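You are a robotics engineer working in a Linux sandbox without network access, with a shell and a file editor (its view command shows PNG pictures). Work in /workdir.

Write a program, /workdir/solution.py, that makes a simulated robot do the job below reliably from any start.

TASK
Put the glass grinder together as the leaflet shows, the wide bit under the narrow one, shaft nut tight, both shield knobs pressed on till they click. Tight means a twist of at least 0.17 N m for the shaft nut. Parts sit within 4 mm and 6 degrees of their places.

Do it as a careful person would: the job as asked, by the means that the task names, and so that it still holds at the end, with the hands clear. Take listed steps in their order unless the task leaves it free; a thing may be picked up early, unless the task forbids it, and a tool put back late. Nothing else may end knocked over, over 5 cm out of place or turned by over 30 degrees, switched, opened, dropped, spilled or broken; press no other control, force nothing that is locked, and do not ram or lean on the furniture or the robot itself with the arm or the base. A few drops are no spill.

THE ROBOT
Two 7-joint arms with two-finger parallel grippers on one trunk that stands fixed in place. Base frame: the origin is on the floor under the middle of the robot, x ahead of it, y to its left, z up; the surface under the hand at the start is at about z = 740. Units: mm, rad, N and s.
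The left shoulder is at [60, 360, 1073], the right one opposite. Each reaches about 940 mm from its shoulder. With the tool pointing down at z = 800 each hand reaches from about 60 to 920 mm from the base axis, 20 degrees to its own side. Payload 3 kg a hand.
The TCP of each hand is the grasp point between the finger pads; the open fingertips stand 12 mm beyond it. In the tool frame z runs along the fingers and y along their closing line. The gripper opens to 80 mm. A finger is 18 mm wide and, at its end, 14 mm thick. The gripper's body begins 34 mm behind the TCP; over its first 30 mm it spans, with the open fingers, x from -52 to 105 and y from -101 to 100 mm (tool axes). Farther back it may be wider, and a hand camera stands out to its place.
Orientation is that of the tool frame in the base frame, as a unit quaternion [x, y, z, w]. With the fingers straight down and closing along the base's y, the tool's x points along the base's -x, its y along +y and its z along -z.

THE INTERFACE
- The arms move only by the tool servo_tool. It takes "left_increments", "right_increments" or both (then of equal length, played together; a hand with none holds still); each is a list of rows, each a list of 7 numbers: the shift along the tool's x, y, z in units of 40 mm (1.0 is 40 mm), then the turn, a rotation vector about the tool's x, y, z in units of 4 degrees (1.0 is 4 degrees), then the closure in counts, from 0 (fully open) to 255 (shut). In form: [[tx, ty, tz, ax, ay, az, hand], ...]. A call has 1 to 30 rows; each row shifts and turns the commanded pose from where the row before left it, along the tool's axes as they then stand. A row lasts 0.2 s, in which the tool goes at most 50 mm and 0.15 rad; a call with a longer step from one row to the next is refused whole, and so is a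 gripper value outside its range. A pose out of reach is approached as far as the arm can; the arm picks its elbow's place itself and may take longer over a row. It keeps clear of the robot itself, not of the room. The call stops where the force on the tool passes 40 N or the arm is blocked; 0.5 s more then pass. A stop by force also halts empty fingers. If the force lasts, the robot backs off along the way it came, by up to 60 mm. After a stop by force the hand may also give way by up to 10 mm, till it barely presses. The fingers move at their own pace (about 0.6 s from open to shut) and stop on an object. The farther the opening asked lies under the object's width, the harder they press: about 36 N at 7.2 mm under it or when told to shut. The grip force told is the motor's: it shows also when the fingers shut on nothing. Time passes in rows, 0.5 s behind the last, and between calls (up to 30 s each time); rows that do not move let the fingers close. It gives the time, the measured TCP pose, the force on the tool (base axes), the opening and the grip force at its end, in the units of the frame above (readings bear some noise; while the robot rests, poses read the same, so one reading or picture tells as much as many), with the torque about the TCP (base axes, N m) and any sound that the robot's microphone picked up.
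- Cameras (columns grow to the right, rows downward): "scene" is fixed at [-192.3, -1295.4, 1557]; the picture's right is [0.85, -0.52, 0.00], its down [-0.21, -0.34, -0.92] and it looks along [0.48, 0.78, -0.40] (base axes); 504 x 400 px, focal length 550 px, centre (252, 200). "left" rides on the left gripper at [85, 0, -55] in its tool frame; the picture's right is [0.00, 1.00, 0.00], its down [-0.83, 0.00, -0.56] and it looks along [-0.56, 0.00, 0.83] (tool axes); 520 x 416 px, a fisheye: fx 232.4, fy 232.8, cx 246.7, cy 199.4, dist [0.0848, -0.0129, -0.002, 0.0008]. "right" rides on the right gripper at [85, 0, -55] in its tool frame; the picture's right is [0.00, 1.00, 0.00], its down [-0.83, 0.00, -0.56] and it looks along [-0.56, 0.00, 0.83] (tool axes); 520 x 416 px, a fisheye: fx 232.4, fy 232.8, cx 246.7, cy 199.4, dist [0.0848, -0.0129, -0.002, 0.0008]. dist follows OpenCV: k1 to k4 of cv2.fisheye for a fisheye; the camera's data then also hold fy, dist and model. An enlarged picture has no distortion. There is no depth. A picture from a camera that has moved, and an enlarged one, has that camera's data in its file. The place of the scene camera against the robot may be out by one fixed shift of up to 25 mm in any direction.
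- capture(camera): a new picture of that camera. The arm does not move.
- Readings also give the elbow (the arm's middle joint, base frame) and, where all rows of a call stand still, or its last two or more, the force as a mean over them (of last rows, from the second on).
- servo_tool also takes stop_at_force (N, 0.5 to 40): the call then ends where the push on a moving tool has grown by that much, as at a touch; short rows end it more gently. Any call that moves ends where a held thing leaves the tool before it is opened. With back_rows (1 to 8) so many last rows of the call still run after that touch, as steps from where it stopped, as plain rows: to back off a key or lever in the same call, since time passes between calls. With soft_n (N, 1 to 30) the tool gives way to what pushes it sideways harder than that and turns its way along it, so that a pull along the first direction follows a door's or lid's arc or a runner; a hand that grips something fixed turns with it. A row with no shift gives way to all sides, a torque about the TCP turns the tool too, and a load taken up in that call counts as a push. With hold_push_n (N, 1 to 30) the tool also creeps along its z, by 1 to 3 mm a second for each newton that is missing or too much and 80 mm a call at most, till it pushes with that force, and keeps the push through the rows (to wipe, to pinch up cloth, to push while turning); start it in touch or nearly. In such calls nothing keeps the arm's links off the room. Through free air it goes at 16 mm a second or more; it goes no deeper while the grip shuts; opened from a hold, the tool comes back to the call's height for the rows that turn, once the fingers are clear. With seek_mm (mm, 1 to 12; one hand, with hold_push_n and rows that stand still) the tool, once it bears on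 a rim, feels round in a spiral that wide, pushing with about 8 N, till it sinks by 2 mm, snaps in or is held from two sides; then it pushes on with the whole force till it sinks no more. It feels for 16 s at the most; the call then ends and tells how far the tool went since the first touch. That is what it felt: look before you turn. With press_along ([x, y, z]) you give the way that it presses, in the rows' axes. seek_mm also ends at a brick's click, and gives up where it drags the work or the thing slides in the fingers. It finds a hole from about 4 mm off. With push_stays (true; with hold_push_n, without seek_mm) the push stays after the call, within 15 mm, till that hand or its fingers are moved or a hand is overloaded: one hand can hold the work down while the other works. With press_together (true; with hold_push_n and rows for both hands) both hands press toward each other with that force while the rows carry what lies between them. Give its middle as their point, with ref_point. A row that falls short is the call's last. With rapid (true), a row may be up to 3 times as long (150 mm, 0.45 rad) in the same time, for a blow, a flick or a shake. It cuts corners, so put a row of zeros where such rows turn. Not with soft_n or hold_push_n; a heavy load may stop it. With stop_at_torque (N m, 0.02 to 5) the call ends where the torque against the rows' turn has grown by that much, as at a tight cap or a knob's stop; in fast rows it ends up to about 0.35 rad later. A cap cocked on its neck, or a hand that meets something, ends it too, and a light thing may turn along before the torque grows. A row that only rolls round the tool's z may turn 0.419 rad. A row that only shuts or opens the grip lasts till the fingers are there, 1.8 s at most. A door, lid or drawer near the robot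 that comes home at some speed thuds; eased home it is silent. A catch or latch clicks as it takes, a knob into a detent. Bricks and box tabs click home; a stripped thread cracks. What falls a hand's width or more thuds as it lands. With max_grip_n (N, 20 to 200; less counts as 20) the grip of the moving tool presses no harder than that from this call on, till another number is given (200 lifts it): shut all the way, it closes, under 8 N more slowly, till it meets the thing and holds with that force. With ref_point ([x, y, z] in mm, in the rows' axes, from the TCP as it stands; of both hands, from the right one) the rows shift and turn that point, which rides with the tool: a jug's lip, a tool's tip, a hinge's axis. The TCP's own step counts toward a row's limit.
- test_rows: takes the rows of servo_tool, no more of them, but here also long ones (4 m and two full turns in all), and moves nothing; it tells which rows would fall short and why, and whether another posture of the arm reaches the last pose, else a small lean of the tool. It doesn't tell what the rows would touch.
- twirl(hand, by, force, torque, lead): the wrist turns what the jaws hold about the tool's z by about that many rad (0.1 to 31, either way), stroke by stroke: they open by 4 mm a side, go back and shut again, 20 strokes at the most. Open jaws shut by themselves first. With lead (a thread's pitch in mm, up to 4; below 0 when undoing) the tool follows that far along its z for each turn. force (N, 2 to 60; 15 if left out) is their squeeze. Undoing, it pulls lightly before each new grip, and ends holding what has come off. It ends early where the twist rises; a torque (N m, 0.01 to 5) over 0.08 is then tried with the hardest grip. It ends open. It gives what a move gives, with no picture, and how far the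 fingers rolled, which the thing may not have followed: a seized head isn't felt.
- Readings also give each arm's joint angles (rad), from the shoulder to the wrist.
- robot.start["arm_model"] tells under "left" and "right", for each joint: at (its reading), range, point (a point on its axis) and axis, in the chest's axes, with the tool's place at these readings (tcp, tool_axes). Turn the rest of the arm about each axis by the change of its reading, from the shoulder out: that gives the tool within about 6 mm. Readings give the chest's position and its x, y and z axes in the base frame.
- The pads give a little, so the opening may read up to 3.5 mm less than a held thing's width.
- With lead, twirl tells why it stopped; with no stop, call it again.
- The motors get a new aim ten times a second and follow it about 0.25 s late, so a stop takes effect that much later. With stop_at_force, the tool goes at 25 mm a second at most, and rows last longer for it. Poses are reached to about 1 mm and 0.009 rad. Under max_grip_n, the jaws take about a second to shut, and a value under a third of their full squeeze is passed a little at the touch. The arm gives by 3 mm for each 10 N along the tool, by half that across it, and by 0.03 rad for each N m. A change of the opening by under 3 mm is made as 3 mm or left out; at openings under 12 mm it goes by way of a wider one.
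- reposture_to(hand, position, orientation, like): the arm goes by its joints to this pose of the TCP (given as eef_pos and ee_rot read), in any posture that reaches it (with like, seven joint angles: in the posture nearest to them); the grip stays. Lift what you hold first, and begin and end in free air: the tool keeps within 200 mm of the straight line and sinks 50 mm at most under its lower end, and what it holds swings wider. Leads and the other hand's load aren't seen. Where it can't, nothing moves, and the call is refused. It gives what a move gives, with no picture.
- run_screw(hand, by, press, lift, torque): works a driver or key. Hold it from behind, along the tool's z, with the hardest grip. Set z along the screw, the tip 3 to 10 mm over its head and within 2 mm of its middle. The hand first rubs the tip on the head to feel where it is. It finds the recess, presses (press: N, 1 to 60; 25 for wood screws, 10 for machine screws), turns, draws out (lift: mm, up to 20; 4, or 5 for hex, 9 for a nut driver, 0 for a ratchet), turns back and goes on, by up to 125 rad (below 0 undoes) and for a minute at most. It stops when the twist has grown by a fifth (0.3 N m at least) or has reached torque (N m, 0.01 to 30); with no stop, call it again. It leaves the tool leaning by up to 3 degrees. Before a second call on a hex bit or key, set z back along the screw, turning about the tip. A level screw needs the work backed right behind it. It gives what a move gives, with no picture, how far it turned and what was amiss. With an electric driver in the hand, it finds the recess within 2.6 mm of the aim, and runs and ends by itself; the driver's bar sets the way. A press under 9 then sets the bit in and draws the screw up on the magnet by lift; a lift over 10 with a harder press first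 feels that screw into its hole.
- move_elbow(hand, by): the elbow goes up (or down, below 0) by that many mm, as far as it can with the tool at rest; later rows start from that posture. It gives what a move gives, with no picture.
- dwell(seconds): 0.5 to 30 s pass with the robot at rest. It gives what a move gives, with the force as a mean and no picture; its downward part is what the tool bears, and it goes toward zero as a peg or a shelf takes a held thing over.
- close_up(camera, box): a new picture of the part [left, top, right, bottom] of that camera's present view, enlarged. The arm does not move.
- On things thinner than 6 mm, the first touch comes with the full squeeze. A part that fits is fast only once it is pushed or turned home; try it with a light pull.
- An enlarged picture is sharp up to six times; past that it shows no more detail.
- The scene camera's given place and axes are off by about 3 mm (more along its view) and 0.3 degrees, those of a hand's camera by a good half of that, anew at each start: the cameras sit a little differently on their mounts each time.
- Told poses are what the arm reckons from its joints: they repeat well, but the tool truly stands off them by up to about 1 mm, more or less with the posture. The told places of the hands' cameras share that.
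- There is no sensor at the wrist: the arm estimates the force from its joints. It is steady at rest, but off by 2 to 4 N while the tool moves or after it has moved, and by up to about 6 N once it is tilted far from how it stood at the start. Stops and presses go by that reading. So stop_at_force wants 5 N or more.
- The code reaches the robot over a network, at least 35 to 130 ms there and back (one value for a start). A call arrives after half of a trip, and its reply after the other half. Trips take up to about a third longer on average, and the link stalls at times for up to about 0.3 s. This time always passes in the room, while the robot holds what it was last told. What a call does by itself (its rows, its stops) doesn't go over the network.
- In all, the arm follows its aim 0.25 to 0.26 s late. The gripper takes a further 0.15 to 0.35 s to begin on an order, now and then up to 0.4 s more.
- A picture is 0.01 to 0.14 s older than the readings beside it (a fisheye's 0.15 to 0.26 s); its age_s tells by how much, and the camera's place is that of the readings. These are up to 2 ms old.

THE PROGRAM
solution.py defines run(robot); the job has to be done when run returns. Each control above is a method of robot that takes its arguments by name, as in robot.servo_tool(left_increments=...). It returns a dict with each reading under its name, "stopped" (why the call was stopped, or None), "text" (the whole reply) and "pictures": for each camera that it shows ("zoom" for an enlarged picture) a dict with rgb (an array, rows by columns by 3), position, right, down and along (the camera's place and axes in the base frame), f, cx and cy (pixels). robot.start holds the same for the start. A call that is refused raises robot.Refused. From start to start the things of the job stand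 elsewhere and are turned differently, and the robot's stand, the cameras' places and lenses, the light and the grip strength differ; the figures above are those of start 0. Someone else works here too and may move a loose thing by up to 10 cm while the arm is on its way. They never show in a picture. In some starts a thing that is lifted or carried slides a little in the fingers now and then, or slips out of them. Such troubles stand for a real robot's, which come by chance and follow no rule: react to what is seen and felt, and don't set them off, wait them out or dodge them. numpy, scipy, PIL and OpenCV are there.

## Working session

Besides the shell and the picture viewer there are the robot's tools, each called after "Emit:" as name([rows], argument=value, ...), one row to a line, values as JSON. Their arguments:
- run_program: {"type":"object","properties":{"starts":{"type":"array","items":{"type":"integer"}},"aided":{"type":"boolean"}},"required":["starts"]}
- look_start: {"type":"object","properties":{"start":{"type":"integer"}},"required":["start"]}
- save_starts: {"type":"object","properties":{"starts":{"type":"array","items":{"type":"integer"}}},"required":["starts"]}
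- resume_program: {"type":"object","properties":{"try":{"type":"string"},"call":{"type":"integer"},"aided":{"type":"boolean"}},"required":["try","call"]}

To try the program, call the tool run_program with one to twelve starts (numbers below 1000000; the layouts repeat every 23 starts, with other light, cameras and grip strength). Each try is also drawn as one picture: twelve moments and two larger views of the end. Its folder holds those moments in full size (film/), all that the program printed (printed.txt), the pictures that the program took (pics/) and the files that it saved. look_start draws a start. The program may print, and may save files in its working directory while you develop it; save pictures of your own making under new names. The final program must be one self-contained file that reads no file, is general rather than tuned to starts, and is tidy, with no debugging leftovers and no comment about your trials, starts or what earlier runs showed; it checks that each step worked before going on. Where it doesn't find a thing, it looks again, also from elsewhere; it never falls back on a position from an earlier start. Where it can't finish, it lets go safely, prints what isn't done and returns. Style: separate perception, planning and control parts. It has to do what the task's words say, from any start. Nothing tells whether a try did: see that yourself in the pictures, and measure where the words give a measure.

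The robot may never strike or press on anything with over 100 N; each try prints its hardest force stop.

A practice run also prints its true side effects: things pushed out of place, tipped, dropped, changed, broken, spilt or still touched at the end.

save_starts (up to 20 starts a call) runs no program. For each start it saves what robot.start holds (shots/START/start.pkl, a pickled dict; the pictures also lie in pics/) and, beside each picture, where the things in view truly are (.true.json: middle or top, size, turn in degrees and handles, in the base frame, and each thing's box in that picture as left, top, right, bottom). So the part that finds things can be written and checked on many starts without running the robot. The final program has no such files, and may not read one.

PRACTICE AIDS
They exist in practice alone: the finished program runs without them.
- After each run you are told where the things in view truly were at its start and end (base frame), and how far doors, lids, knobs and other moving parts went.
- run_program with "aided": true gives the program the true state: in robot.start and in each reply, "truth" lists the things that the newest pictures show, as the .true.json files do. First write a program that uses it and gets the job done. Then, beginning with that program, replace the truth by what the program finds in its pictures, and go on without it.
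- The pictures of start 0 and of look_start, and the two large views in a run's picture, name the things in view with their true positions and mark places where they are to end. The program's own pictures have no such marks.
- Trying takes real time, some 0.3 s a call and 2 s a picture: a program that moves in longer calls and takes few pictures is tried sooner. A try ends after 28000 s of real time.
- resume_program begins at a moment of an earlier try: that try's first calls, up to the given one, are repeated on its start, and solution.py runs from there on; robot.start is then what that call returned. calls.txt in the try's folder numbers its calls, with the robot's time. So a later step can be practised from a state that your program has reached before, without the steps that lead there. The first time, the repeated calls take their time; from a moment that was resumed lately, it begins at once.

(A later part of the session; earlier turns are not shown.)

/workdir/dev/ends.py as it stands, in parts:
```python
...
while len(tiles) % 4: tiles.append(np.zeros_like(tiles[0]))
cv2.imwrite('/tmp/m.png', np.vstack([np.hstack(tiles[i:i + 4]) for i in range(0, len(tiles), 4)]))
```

```bash
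cd /workdir; cat src/parts.py
```

```text
from geom import *

# ======================================================================
# THE KIT: each part's frame lies under its middle, upright as assembled
# ======================================================================

TABLE = 740.0
DECK = 70.0


def housing_shape():
    """Origin under the shaft; the long slot is at the back, toward +y."""
    shape = Shape(2.5).box((-120, 120), (-90, 100), (5, DECK), 4.6).box((-110, 110), (-80, 90), (0, 5), weight=0)
    shape.turned([(0, DECK), (6.4, DECK), (6.4, 85), (4, 85), (4, 149.2), (3.2, 150), (0, 150)])
    for a in SIDES:
        shape.turned([(0, DECK), (10.5, DECK), (10.5, 92), (7.7, 92), (6.4, 90.9), (6.4, DECK)], (107 * a, 0))
        shape.box((-83.8, 83.8), (90 + 1.8 * a, 90 + 5.45 * a), (DECK, 84.2), 1.5)
        for b in SIDES:
            shape.box((105 * a + 1.8 * b, 105 * a + 5.45 * b), (18.2, 81.8), (DECK, 84.2), 1.5)
            shape.box((91 * a, 96 * a), (55 * b, 75 * b), (DECK, 77), 1.8)
            shape.box((68 * a, 88 * a), (76 * b, 81 * b), (DECK, 77), 1.8)
    return shape


def tray_shape():
    """What stands inside it is white on white, so those edges count for little."""
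    shape = Shape(2.0).box((-90, 90), (-75, 75), (0, 3.7), 0.3, weight=0.3)
    shape.turned([(0, 4), (11, 4), (11, 14), (7.2, 14), (7.2, 4)], weight=0.6, foot=0.2)
    for a in SIDES:
        shape.box((87 * a, 90.1 * a), (-75, 75), (4, 24), 0.6, foot=0)
        shape.box((-87, 87), (72 * a, 75.1 * a), (4, 24), 0.6, foot=0)
        for b in SIDES:
            shape.turned([(0, 4), (5.5, 4), (5.5, 24), (3, 24), (3, 29), (2.2, 29.8), (0, 29.8)], (68 * a, 52 * b), 0.25)
            shape.box((-15.4, 15.4), (22.8 * a + 8.8 * b, 22.8 * a + 11.4 * b), (4, 10), 1, 0.2)
            shape.box((12.9 * b, 15.4 * b), (22.8 * a - 8.8, 22.8 * a + 8.8), (4, 10), 1, 0.2)
    return shape


def grid_shape():
    """The rib runs along its +x edge, the notch is in its -x edge."""
    shape = Shape(2.0).box((-28.5, 40.5), (-75, 75), (0, 5), weight=0).box((40.5, 44.5), (-75, 75), (0, 17), 1)
    for z, normal, weight in ((0, -Z, 0.5), (5, Z, 1.0)):
        shape.line((-28.5, -35, z), (-28.5, 35, z), normal, -X, weight=weight)
        for a in SIDES:
            shape.line((-44.5, 75 * a, z), (40.5, 75 * a, z), normal, a * Y, weight=weight)
            shape.line((-44.5, 35 * a, z), (-28.5, 35 * a, z), normal, -a * Y, weight=weight)
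            shape.line((-44.5, 35 * a, 0.8 * z), (-44.5, 75 * a, 0.8 * z), normal, -X, weight=weight)
    for a in SIDES:
        shape.box((-44.5, -28.5), (35 * a, 75 * a), (0, 5), weight=0)
        shape.circle(3.5, 4, at=(23, 52 * a), weight=2).circle(3.25, 4, at=(-5, 52 * a), weight=2)
    return shape


def shield_shape():
    shape = Shape(2.5, is_clear=True).box((-120, 120), (-40, 40), (0, 3.7)).box((-30, 30), (-6, 6), (3.7, 20), 2)
    for a in SIDES:
        shape.circle(4, 3.7, at=(107 * a, 0))
    return shape


def ring_shape(radius, height, edge, bore, lead_in, bands=()):
    shape = Shape(1.2).turned([(bore, 0), (radius - edge, 0), (radius, edge), (radius, height - edge),
                               (radius - edge, height), (bore, height)], foot=1)
    for z, up in ((0, -1), (height, 1)):
        shape.circle(bore + lead_in, z, (0, up), (-1, 0), weight=0.7).circle(bore, z - up * lead_in, (0, up), (-1, 0))
    for z in bands:
        shape.circle(radius, z, (1, 0.01), (1, -0.01), weight=0.5)
    return shape


def knob_shape():
    shape = Shape(1.2).turned([(0, 0), (10, 0), (10, 12.6), (8, 14.6), (0, 14.6)], foot=1)
    return shape.circle(3.2, 0, (0, -1), (-1, 0), weight=2)


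def block_shape(x, y, z, rounding):
    return Shape(1.5).box((-x / 2, x / 2), (-y / 2, y / 2), (0, z), rounding, foot=1)


def bar_shape():
    return Shape(1.5).box((-55, 55), (-6, 6), (8, 24), 1, foot=1)


def fence_shape():
    shape = bar_shape()
    for a in SIDES:
        shape.turned([(0, 0), (2.75, 0), (2.75, 8), (0, 8)], (40 * a, 0))
    return shape


def post_shape():
    return Shape(1.5).turned([(0, 0), (5, 0), (6, 1), (6, 112), (9, 112), (9, 116), (3, 116), (3, 127.2), (2.2, 128), (0, 128)])


def board_shape():
    """Origin between the two cups for the posts."""
    shape = Shape(3.0).box((-150, 29.7), (-52.3, 177.3), (0, 14), 1.7)
    for a in SIDES:
        shape.turned([(0, 14), (11, 14), (11, 32), (7.4, 32), (7.4, 14)], (0, 27.5 * a))
        shape.box((-20, 20), (108.5 + 25 * a, 116.5 + 25 * a), (14, 25), 1)
    return shape


def rack_shape():
    shape = Shape(2.5).box((-50, 50), (-66.8, 66.8), (0, 12), 1.5)
    for slot, a in itertools.product((-45, 0, 45), SIDES):
        shape.box((-42, 42), (slot + 2.1 * a, slot + 8 * a), (12, 28), 0.5)
    return shape


@functools.lru_cache(None)
def hand_shape(opening):
    """The gripper in the tool's frame, with its camera and the wrist behind it."""
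    shape = Shape(3.0)
    for a in SIDES:
        for half, inner, outer, zs in ((9, 0, 14, (-6, 12)), (10, 4, 21, (-16, -6)), (10.5, 9, 26.5, (-34, -16))):
            shape.box((-half, half), (a * (opening / 2 + inner), a * (opening / 2 + outer)), zs, weight=0)
    for xs, half, zs in (((-21, 21), 101, (-52, -34)), ((-26, 26), 104, (-75, -52)), ((-33, 33), 104, (-115, -75)),
                         ((-52, -24), 18, (-82, -45)), ((71, 106), 14, (-82, -48)), ((26, 80), 6, (-98, -64)),
                         ((-47, 47), 90, (-160, -112))):
        shape.box(xs, (-half, half), zs, weight=0)
    return shape.turned([(0, -260), (50, -260), (50, -160), (0, -160)], weight=0)


def pads_shapes(opening):
    """The black pads as plain blocks, and those of their edges that the hand's camera sees sharply."""
    blocks, edges = Shape(1.0), Shape(1.0)
    for a in SIDES:
        blocks.box((-8.8, 8.8), (a * (opening / 2 + 0.7), a * (opening / 2 + 9.5)), (-5.6, 9.25), foot=1)
        for ends in (((8.8, 9.5, -4.5), (8.8, 9.5, 7.3)), ((8.8, 2, 9.25), (8.8, 8.3, 9.25)), ((-8.8, 1.5, -5.6), (-8.8, 6, -5.6))):
            edges.line(*(ends + Y * opening / 2) * (1, a, 1), X, -Z)
    edges.skin = blocks.skin
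    return blocks, edges


@dataclass(eq=False)
class Pinch:
    """Two faces by which a part can be held.

    Its frame closes along y; half is its extent along x and z; the part is wider by bulge on the fingers' way there.
    """
    pose: np.ndarray
    width: float
    half: tuple
    cost: float = 0.0
    bulge: float = 0.0

    @property
    def is_thin(self):
        """Are its faces the mere edges of a plate?"""
        return 0 < self.half[0] < 2

    def about(self, rotation):
        """A turn in its frame, as a turn in the part's."""
        return self.pose @ rotation @ inverse(self.pose)


@dataclass(eq=False)
class Kind:
    """What is known about one sort of thing.

    Twins are turns that leave it the same, lies the ways it can rest; bears tells that things can lie on it, coloured
    how much of its rim shows its colour, squeeze by how many mm the fingers close on it if it is soft, and wobble by
    how many degrees it may lean about its x where it stands. A slim one shows only its edge to the hand that holds it.
    """
    name: str
    shape: Shape
    colour: str
    twins: list = field(default_factory=lambda: [np.eye(4)])
    lies: list = field(default_factory=lambda: [np.eye(4)])
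    pinches: list = field(default_factory=list)
    is_round: bool = False
    is_slim: bool = False
    bears: bool = False
    coloured: float = 0.6
    squeeze: float = math.inf
    wobble: float = 0.4

    @property
    def is_soft(self):
        return math.isfinite(self.squeeze)

    @property
    def can_be_set_down(self):
        return self.shape.radius < 30

    def about_centre(self, rotation):
        return shift(*self.shape.centre) @ rotation @ shift(*-self.shape.centre)

    def symmetries(self):
        spins = [turn(Z, angle) for angle in range(0, 360, 15 if self.is_round else 360)]
        return np.array([self.about_centre(spin @ twin) for twin in self.twins for spin in spins])

    def gap(self, a, b):
        """Distance and angle between two poses, as far as they can be told apart."""
        distance = length(carry(a, self.shape.centre) - carry(b, self.shape.centre))
        if self.is_round:
            return distance, min(angle_between((a @ twin)[:3, 2], b[:3, 2]) for twin in self.twins)
        return distance, min(gap(a @ twin, b)[1] for twin in self.twins)

    def lie_of(self, pose):
        """The way of resting that is nearest to a pose."""
        return max((lie @ twin for lie in self.lies for twin in self.symmetries), key=lambda lie: lie[2, :3] @ pose[2, :3])

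    def resting(self, rotation, x, y, z):
        """Its pose with the given turn, its middle over (x, y) and its lowest point at z."""
        middle = carry(rotation, self.shape.centre)
        return moved(rotation, (x - middle[0], y - middle[1], z - carry(rotation, self.shape.corners)[:, 2].min()))


ROUND_ABOUT, OVER, ON_BACK, ON_END = turn(Z, 180), turn(X, 180), turn(X, 90), turn(Y, 90)
BOX_TWINS = [SAME, ROUND_ABOUT, OVER, turn(Y, 180)]
ACROSS = turn(Z, 90)


def round_kind(name, shape, colour, twins, lies, **rest):
    width, _, height = shape.bounds[1] - shape.bounds[0]
    middle = shift(0, 0, height / 2)
    pinches = [Pinch(middle, round(width + 0.2), (0, height / 2 - 0.5)),
               Pinch(middle @ ON_BACK, height, (0.4 * width, 0.4 * width), 1.0)]
    return Kind(name, shape, colour, twins, lies, pinches, True, **rest)


def block_kind(name, colour, x, y, z, rounding, lies=(SAME, ON_BACK, ON_END), **rest):
    middle = shift(0, 0, z / 2)
    pinches = [Pinch(middle, y, (x / 2, z / 2)), Pinch(middle @ ACROSS, x, (y / 2, z / 2)),
               Pinch(middle @ ON_BACK, z, (x / 2, y / 2))]
    return Kind(name, block_shape(x, y, z, rounding), colour, BOX_TWINS, lies,
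                [pinch for pinch in pinches if pinch.width < 70], **rest)


LEAFLET = Kind("leaflet", Shape(6).box((0, 4), (-210, 210), (5, 302), foot=1), "white", lies=[turn(Y, 30)])
HOUSING = Kind("housing", housing_shape(), "teal", bears=True, pinches=[
    Pinch(shift(0, 0, 122) @ turn(Z, yaw), 8, (0, 26)) for yaw in range(0, 180, 30)])
BOARD = Kind("board", board_shape(), "wood", bears=True, pinches=[
    Pinch(shift(0, 112.5 + 25 * a, 19.5), 8, (20, 5.5)) for a in SIDES])
RACK = Kind("rack", rack_shape(), "wood", [SAME, ROUND_ABOUT], bears=True, pinches=[
    Pinch(shift(0, slot, 20), 16, (42, 8)) for slot in (0, 45)])
TRAY = Kind("water tray", tray_shape(), "white", [SAME, ROUND_ABOUT], bears=True, coloured=0.4, pinches=[
    Pinch(shift(0, 73.5, 14), 3, (60, 10)), Pinch(shift(88.5, 0, 14) @ ACROSS, 3, (45, 10))])
GRID = Kind("work grid", grid_shape(), "grey", lies=[SAME, turn(Y, 188)], bears=True, pinches=[
    Pinch(shift(42.5, 0, 11) @ ACROSS, 4, (75, 6)), Pinch(shift(8.1, 0, 7.6) @ turn(Y, -8) @ ACROSS, 74.4, (8, 2.5), 9.0)])
SHIELD = Kind("eye shield", shield_shape(), "grey", [SAME, ROUND_ABOUT], bears=True, pinches=[
    Pinch(shift(0, 0, 12), 12, (30, 8)), Pinch(shift(0, 0, 12) @ ACROSS, 60, (6, 8), 1.5)])
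SEAL = round_kind("shaft seal", ring_shape(12, 8, 0.9, 4.15, 0.1), "red", [SAME, OVER], [SAME, ON_END], squeeze=3.0)
WIDE_BIT = round_kind("wide bit", ring_shape(12.55, 25, 0.5, 4.2, 1, (4, 21)), "brass", [SAME, OVER], [SAME, ON_END])
NARROW_BIT = round_kind("narrow bit", ring_shape(8.5, 20, 0.5, 4.2, 1, (7, 13)), "brass", [SAME, OVER], [SAME, ON_END])
NUT = round_kind("shaft nut", ring_shape(12.4, 12, 0.2, 4.2, 0.1), "black", [SAME, OVER], [SAME, ON_END])
KNOB = round_kind("shield knob", knob_shape(), "black", [SAME], [SAME, ON_END, OVER])
POST = Kind("shield post", post_shape(), "grey", lies=[SAME, turn(Y, 88.5)], is_round=True, coloured=0.0,
            pinches=[Pinch(shift(0, 0, 60), 12, (0, 50), bulge=12)])
FILLER = block_kind("filler block", "blue", 24, 16, 25, 1)
SPONGE = block_kind("wick sponge", "yellow", 24, 16, 42, 1.5, squeeze=3.5)
WIDE_GUARD, NARROW_GUARD = (block_kind(name, "yellow", width, 3, 85, 0.5, (turn(X, 2.5), ON_BACK), is_slim=True, wobble=5.0)
                            for name, width in (("wide guard", 160), ("narrow guard", 56)))
FENCE = Kind("fence", fence_shape(), "orange", [SAME, ROUND_ABOUT], [SAME, ON_BACK, OVER], is_slim=True, pinches=[
    Pinch(shift(0, 0, 16), 12, (55, 8)), Pinch(shift(0, 0, 16) @ ON_BACK, 16, (36, 6))])

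# The holders, and what stands in them when the kit is laid out.
LOADS = {BOARD: [(POST, (0, 27.5, 14)), (POST, (0, -27.5, 14))],
         RACK: [(WIDE_GUARD, (0, -45, 12)), (NARROW_GUARD, (0, 0, 12)), (NARROW_GUARD, (0, 45, 12))]}
# The things that can be slid along the table, and by what they may be taken for that.
HANDLES = {HOUSING: [HOUSING, NUT, POST], BOARD: [BOARD], RACK: [RACK, NARROW_GUARD]}


def loaded(holder, colour):
    shape = Shape(holder.shape.spacing).joined(holder.shape, np.zeros(3))
    for kind, offset in LOADS[holder]:
        shape.joined(kind.shape, np.array(offset))
    return Kind(holder.name, shape, colour, coloured=0.3)


@dataclass(eq=False)
class Step:
    """A part's seat in the housing's frame.

    It begins to engage entry mm above the seat. Its mates are the earlier steps whose parts take it, each with the
    place where they meet. The first grasp takes it no farther than short mm above the seat, with up to push N.
    """
    name: str
    kind: Kind
    seat: np.ndarray
    entry: float
    mates: list = field(default_factory=list)
    short: float = 0.0
    push: float = 12.0
    screwed: bool = False
    clicks: bool = False


def leaflet_steps():
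    """The leaflet's steps, in its order."""
    tray = Step("water tray", TRAY, shift(0, 0, DECK), 15)
    grids = [Step("work grid", GRID, turn(Z, 90 - 90 * a) @ shift(45, 0, 94), 6, [(tray, (68 * a, 52 * b)) for b in SIDES])
             for a in SIDES]
    posts = [Step("shield post", POST, shift(107 * a, 0, DECK), 22) for a in SIDES]
    pins = [(post, (107 * a, 0)) for a, post in zip(SIDES, posts)]
    return [
        tray,
        Step("shaft seal", SEAL, shift(0, 0, 85), 65, short=25, push=28),
        Step("filler block", FILLER, shift(0, -23, 74), 6, [(tray, (12 * a, -23)) for a in SIDES]),
        Step("wick sponge", SPONGE, shift(0, 23, 74), 6, [(tray, (12 * a, 23)) for a in SIDES]),
        Step("wide bit", WIDE_BIT, shift(0, 0, 93), 57),
        Step("narrow bit", NARROW_BIT, shift(0, 0, 118), 32),
        Step("shaft nut", NUT, shift(0, 0, 138), 12, screwed=True),
        *grids,
        Step("fence", FENCE, shift(0, -52, 91), 8, [(grid, (40 * a, -52)) for a, grid in zip(SIDES, grids)]),
        Step("wide guard", WIDE_GUARD, shift(0, 90, DECK), 14),
        *[Step("narrow guard", NARROW_GUARD, shift(105 * a, 50, DECK) @ ACROSS, 14) for a in SIDES],
        *posts,
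        Step("eye shield", SHIELD, shift(0, 0, 186), 12, pins),
        *[Step("shield knob", KNOB, shift(*place, 190), 8, [(post, place)], push=30, clicks=True) for post, place in pins]]


@dataclass(eq=False)
class Thing:
    """One piece of the kit, and where it is thought to be."""
    kind: Kind
    pose: np.ndarray

    @property
    def centre(self):
        return carry(self.pose, self.kind.shape.centre)

    @property
    def body(self):
        return self.kind.shape, self.pose

    @property
    def is_flat_guard(self):
        return self.kind in (WIDE_GUARD, NARROW_GUARD) and abs(self.pose[2, 1]) > 0.9

    def carries(self, other):
        """Does another thing rest on its base, and not on the table?"""
        low, high = self.kind.shape.boxes[0]
        middle = carry(inverse(self.pose), other.centre)[:2]
        lowest = carry(inverse(self.pose) @ other.pose, other.kind.shape.corners)[:, 2].min()
        return (middle > low[:2]).all() and (middle < high[:2]).all() and abs(lowest - high[2]) < 5
```

```bash
cd /workdir/dev; cat > pc.py <<'EOF'
import sys, glob, cv2, numpy as np
# pc.py RUN cols size from to [step] : the clean build's enlarged pictures, by picture number
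run, cols, size, a, b = sys.argv[1], *map(int, sys.argv[2:6]); step = int(sys.argv[6]) if len(sys.argv) > 6 else 1
fs = sorted((int(f.split('/')[-1].split('_')[0]), f) for f in glob.glob(f'/workdir/runs/{run}/pics/*_zoom.png'))
tiles = []
for n, f in [x for x in fs if a <= x[0] <= b][::step]:
    im = cv2.imread(f); im = (255 * (im / 255.) ** .75).astype(np.uint8)[::-1, ::-1]
    t = cv2.resize(im, (size, size), interpolation=cv2.INTER_AREA); cv2.putText(t, str(n), (4, 18), 0, 0.6, (255, 255, 255), 2); tiles.append(t)
while len(tiles) % cols: tiles.append(np.zeros_like(tiles[0]))
cv2.imwrite('/tmp/m.png', np.vstack([np.hstack(tiles[i:i + cols]) for i in range(0, len(tiles), cols)]))
EOF
ls ../runs/050_start114/pics | grep zoom.png | sort -n | tr '\n' ' ' | sed 's/_zoom.png//g' | cut -c1-1200; python3 pc.py 050_start114 4 380 806 842; cat ../runs/050_start114/pics/$(ls ../runs/050_start114/pics | grep zoom.json | sort -n | sed -n 200p)
```

```text
003 006 010 014 018 021 028 032 037 040 044 047 052 056 059 064 070 074 079 082 086 089 095 099 103 107 110 114 119 125 129 133 140 146 150 156 160 164 167 170 175 180 183 187 191 196 201 204 207 211 215 218 223 226 230 234 238 241 245 251 266 267 271 272 273 277 278 290 293 297 309 312 317 330 333 334 339 350 353 359 377 380 384 398 404 405 406 410 418 421 428 443 447 448 449 453 465 469 476 490 494 495 499 512 515 523 537 541 542 546 559 562 570 585 588 589 593 610 615 619 634 635 639 640 641 645 646 653 656 660 668 671 676 690 691 697 698 702 714 717 722 731 738 739 742 748 760 766 771 785 786 792 793 794 797 802 803 812 815 819 828 836 837 840 845 858 861 866 882 885 890 893 898 901 905 908 911 914 919 925 930 934 937 940 943 946 950 953 956 960 964 968 972 975 978 981 986 989 993 996 999 1002 1005 1008 1011 1014 1019 1024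 1029 1032 1035 1038 1041 1044 1047 1051 1055 1058 1062 1066 1069 1074 1077 1081 1085 1088 1091 1094 1098 1101 1104 1107 1110 1114 1117 1120 1124 1129 1132 1136 1139 1142 1145 1150 1153 1157 1160 1163 1166 1170 1173 1176 1179 1182 1188 1192 1197 1200 1203 1206 1209 1212 1215 1219 1223 1226 1230 1234 1238 1244 1247 1252 1256 1259 1262 1265 1268 1272 1276 1279 1
{"position": [717.9, -3.1, 949.6], "right": [0.3426, 0.9395, 0.0018], "down": [0.5734, -0.2106, 0.7917], "along": [0.7442, -0.2703, -0.6109], "f": 944.3, "cx": 265.2, "cy": 285.6, "age_s": 0.251}
```

View /tmp/m.png

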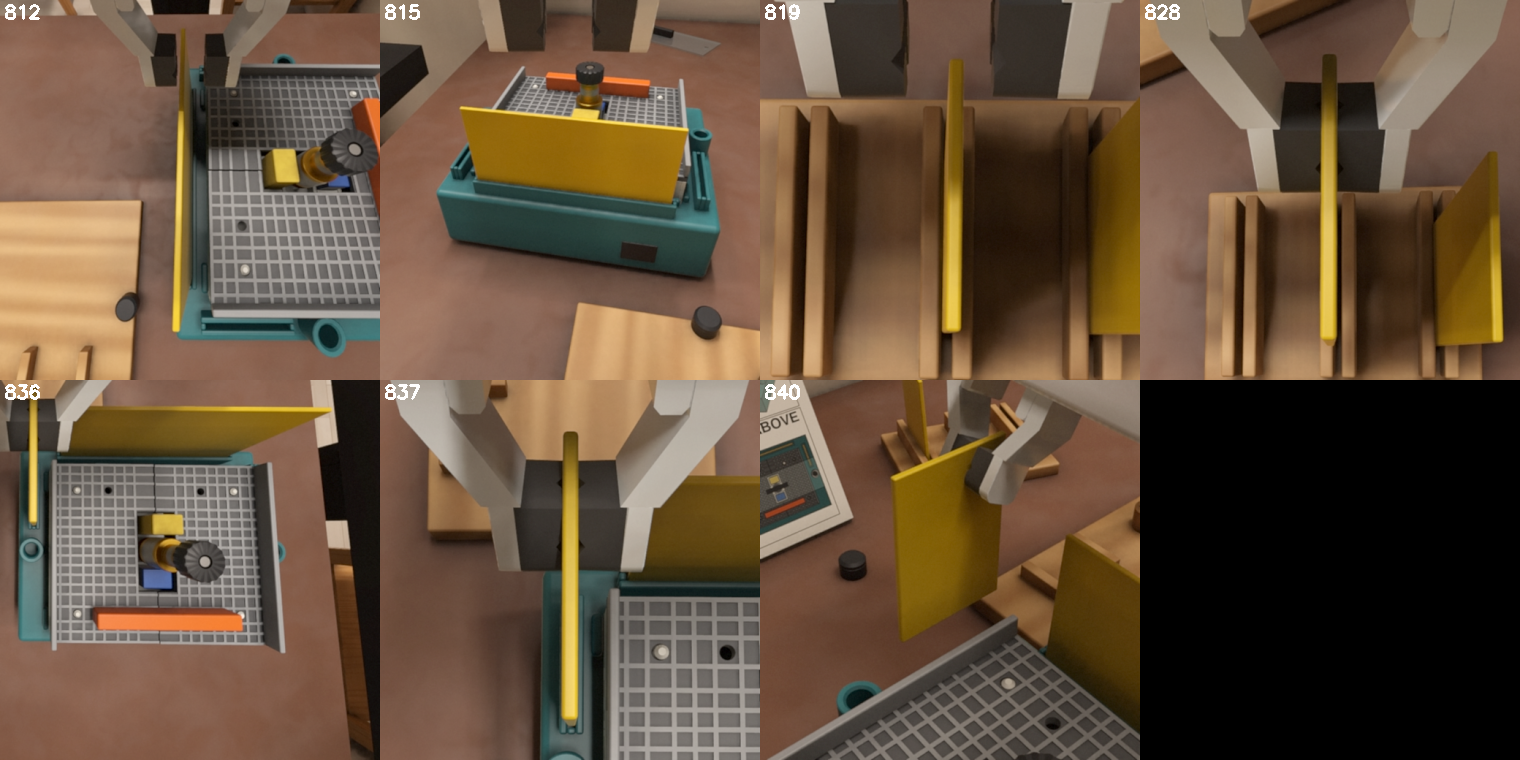

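```bash
cd /workdir/dev; python3 pc.py 050_start114 4 380 861 919
```

```text
(no output)
```

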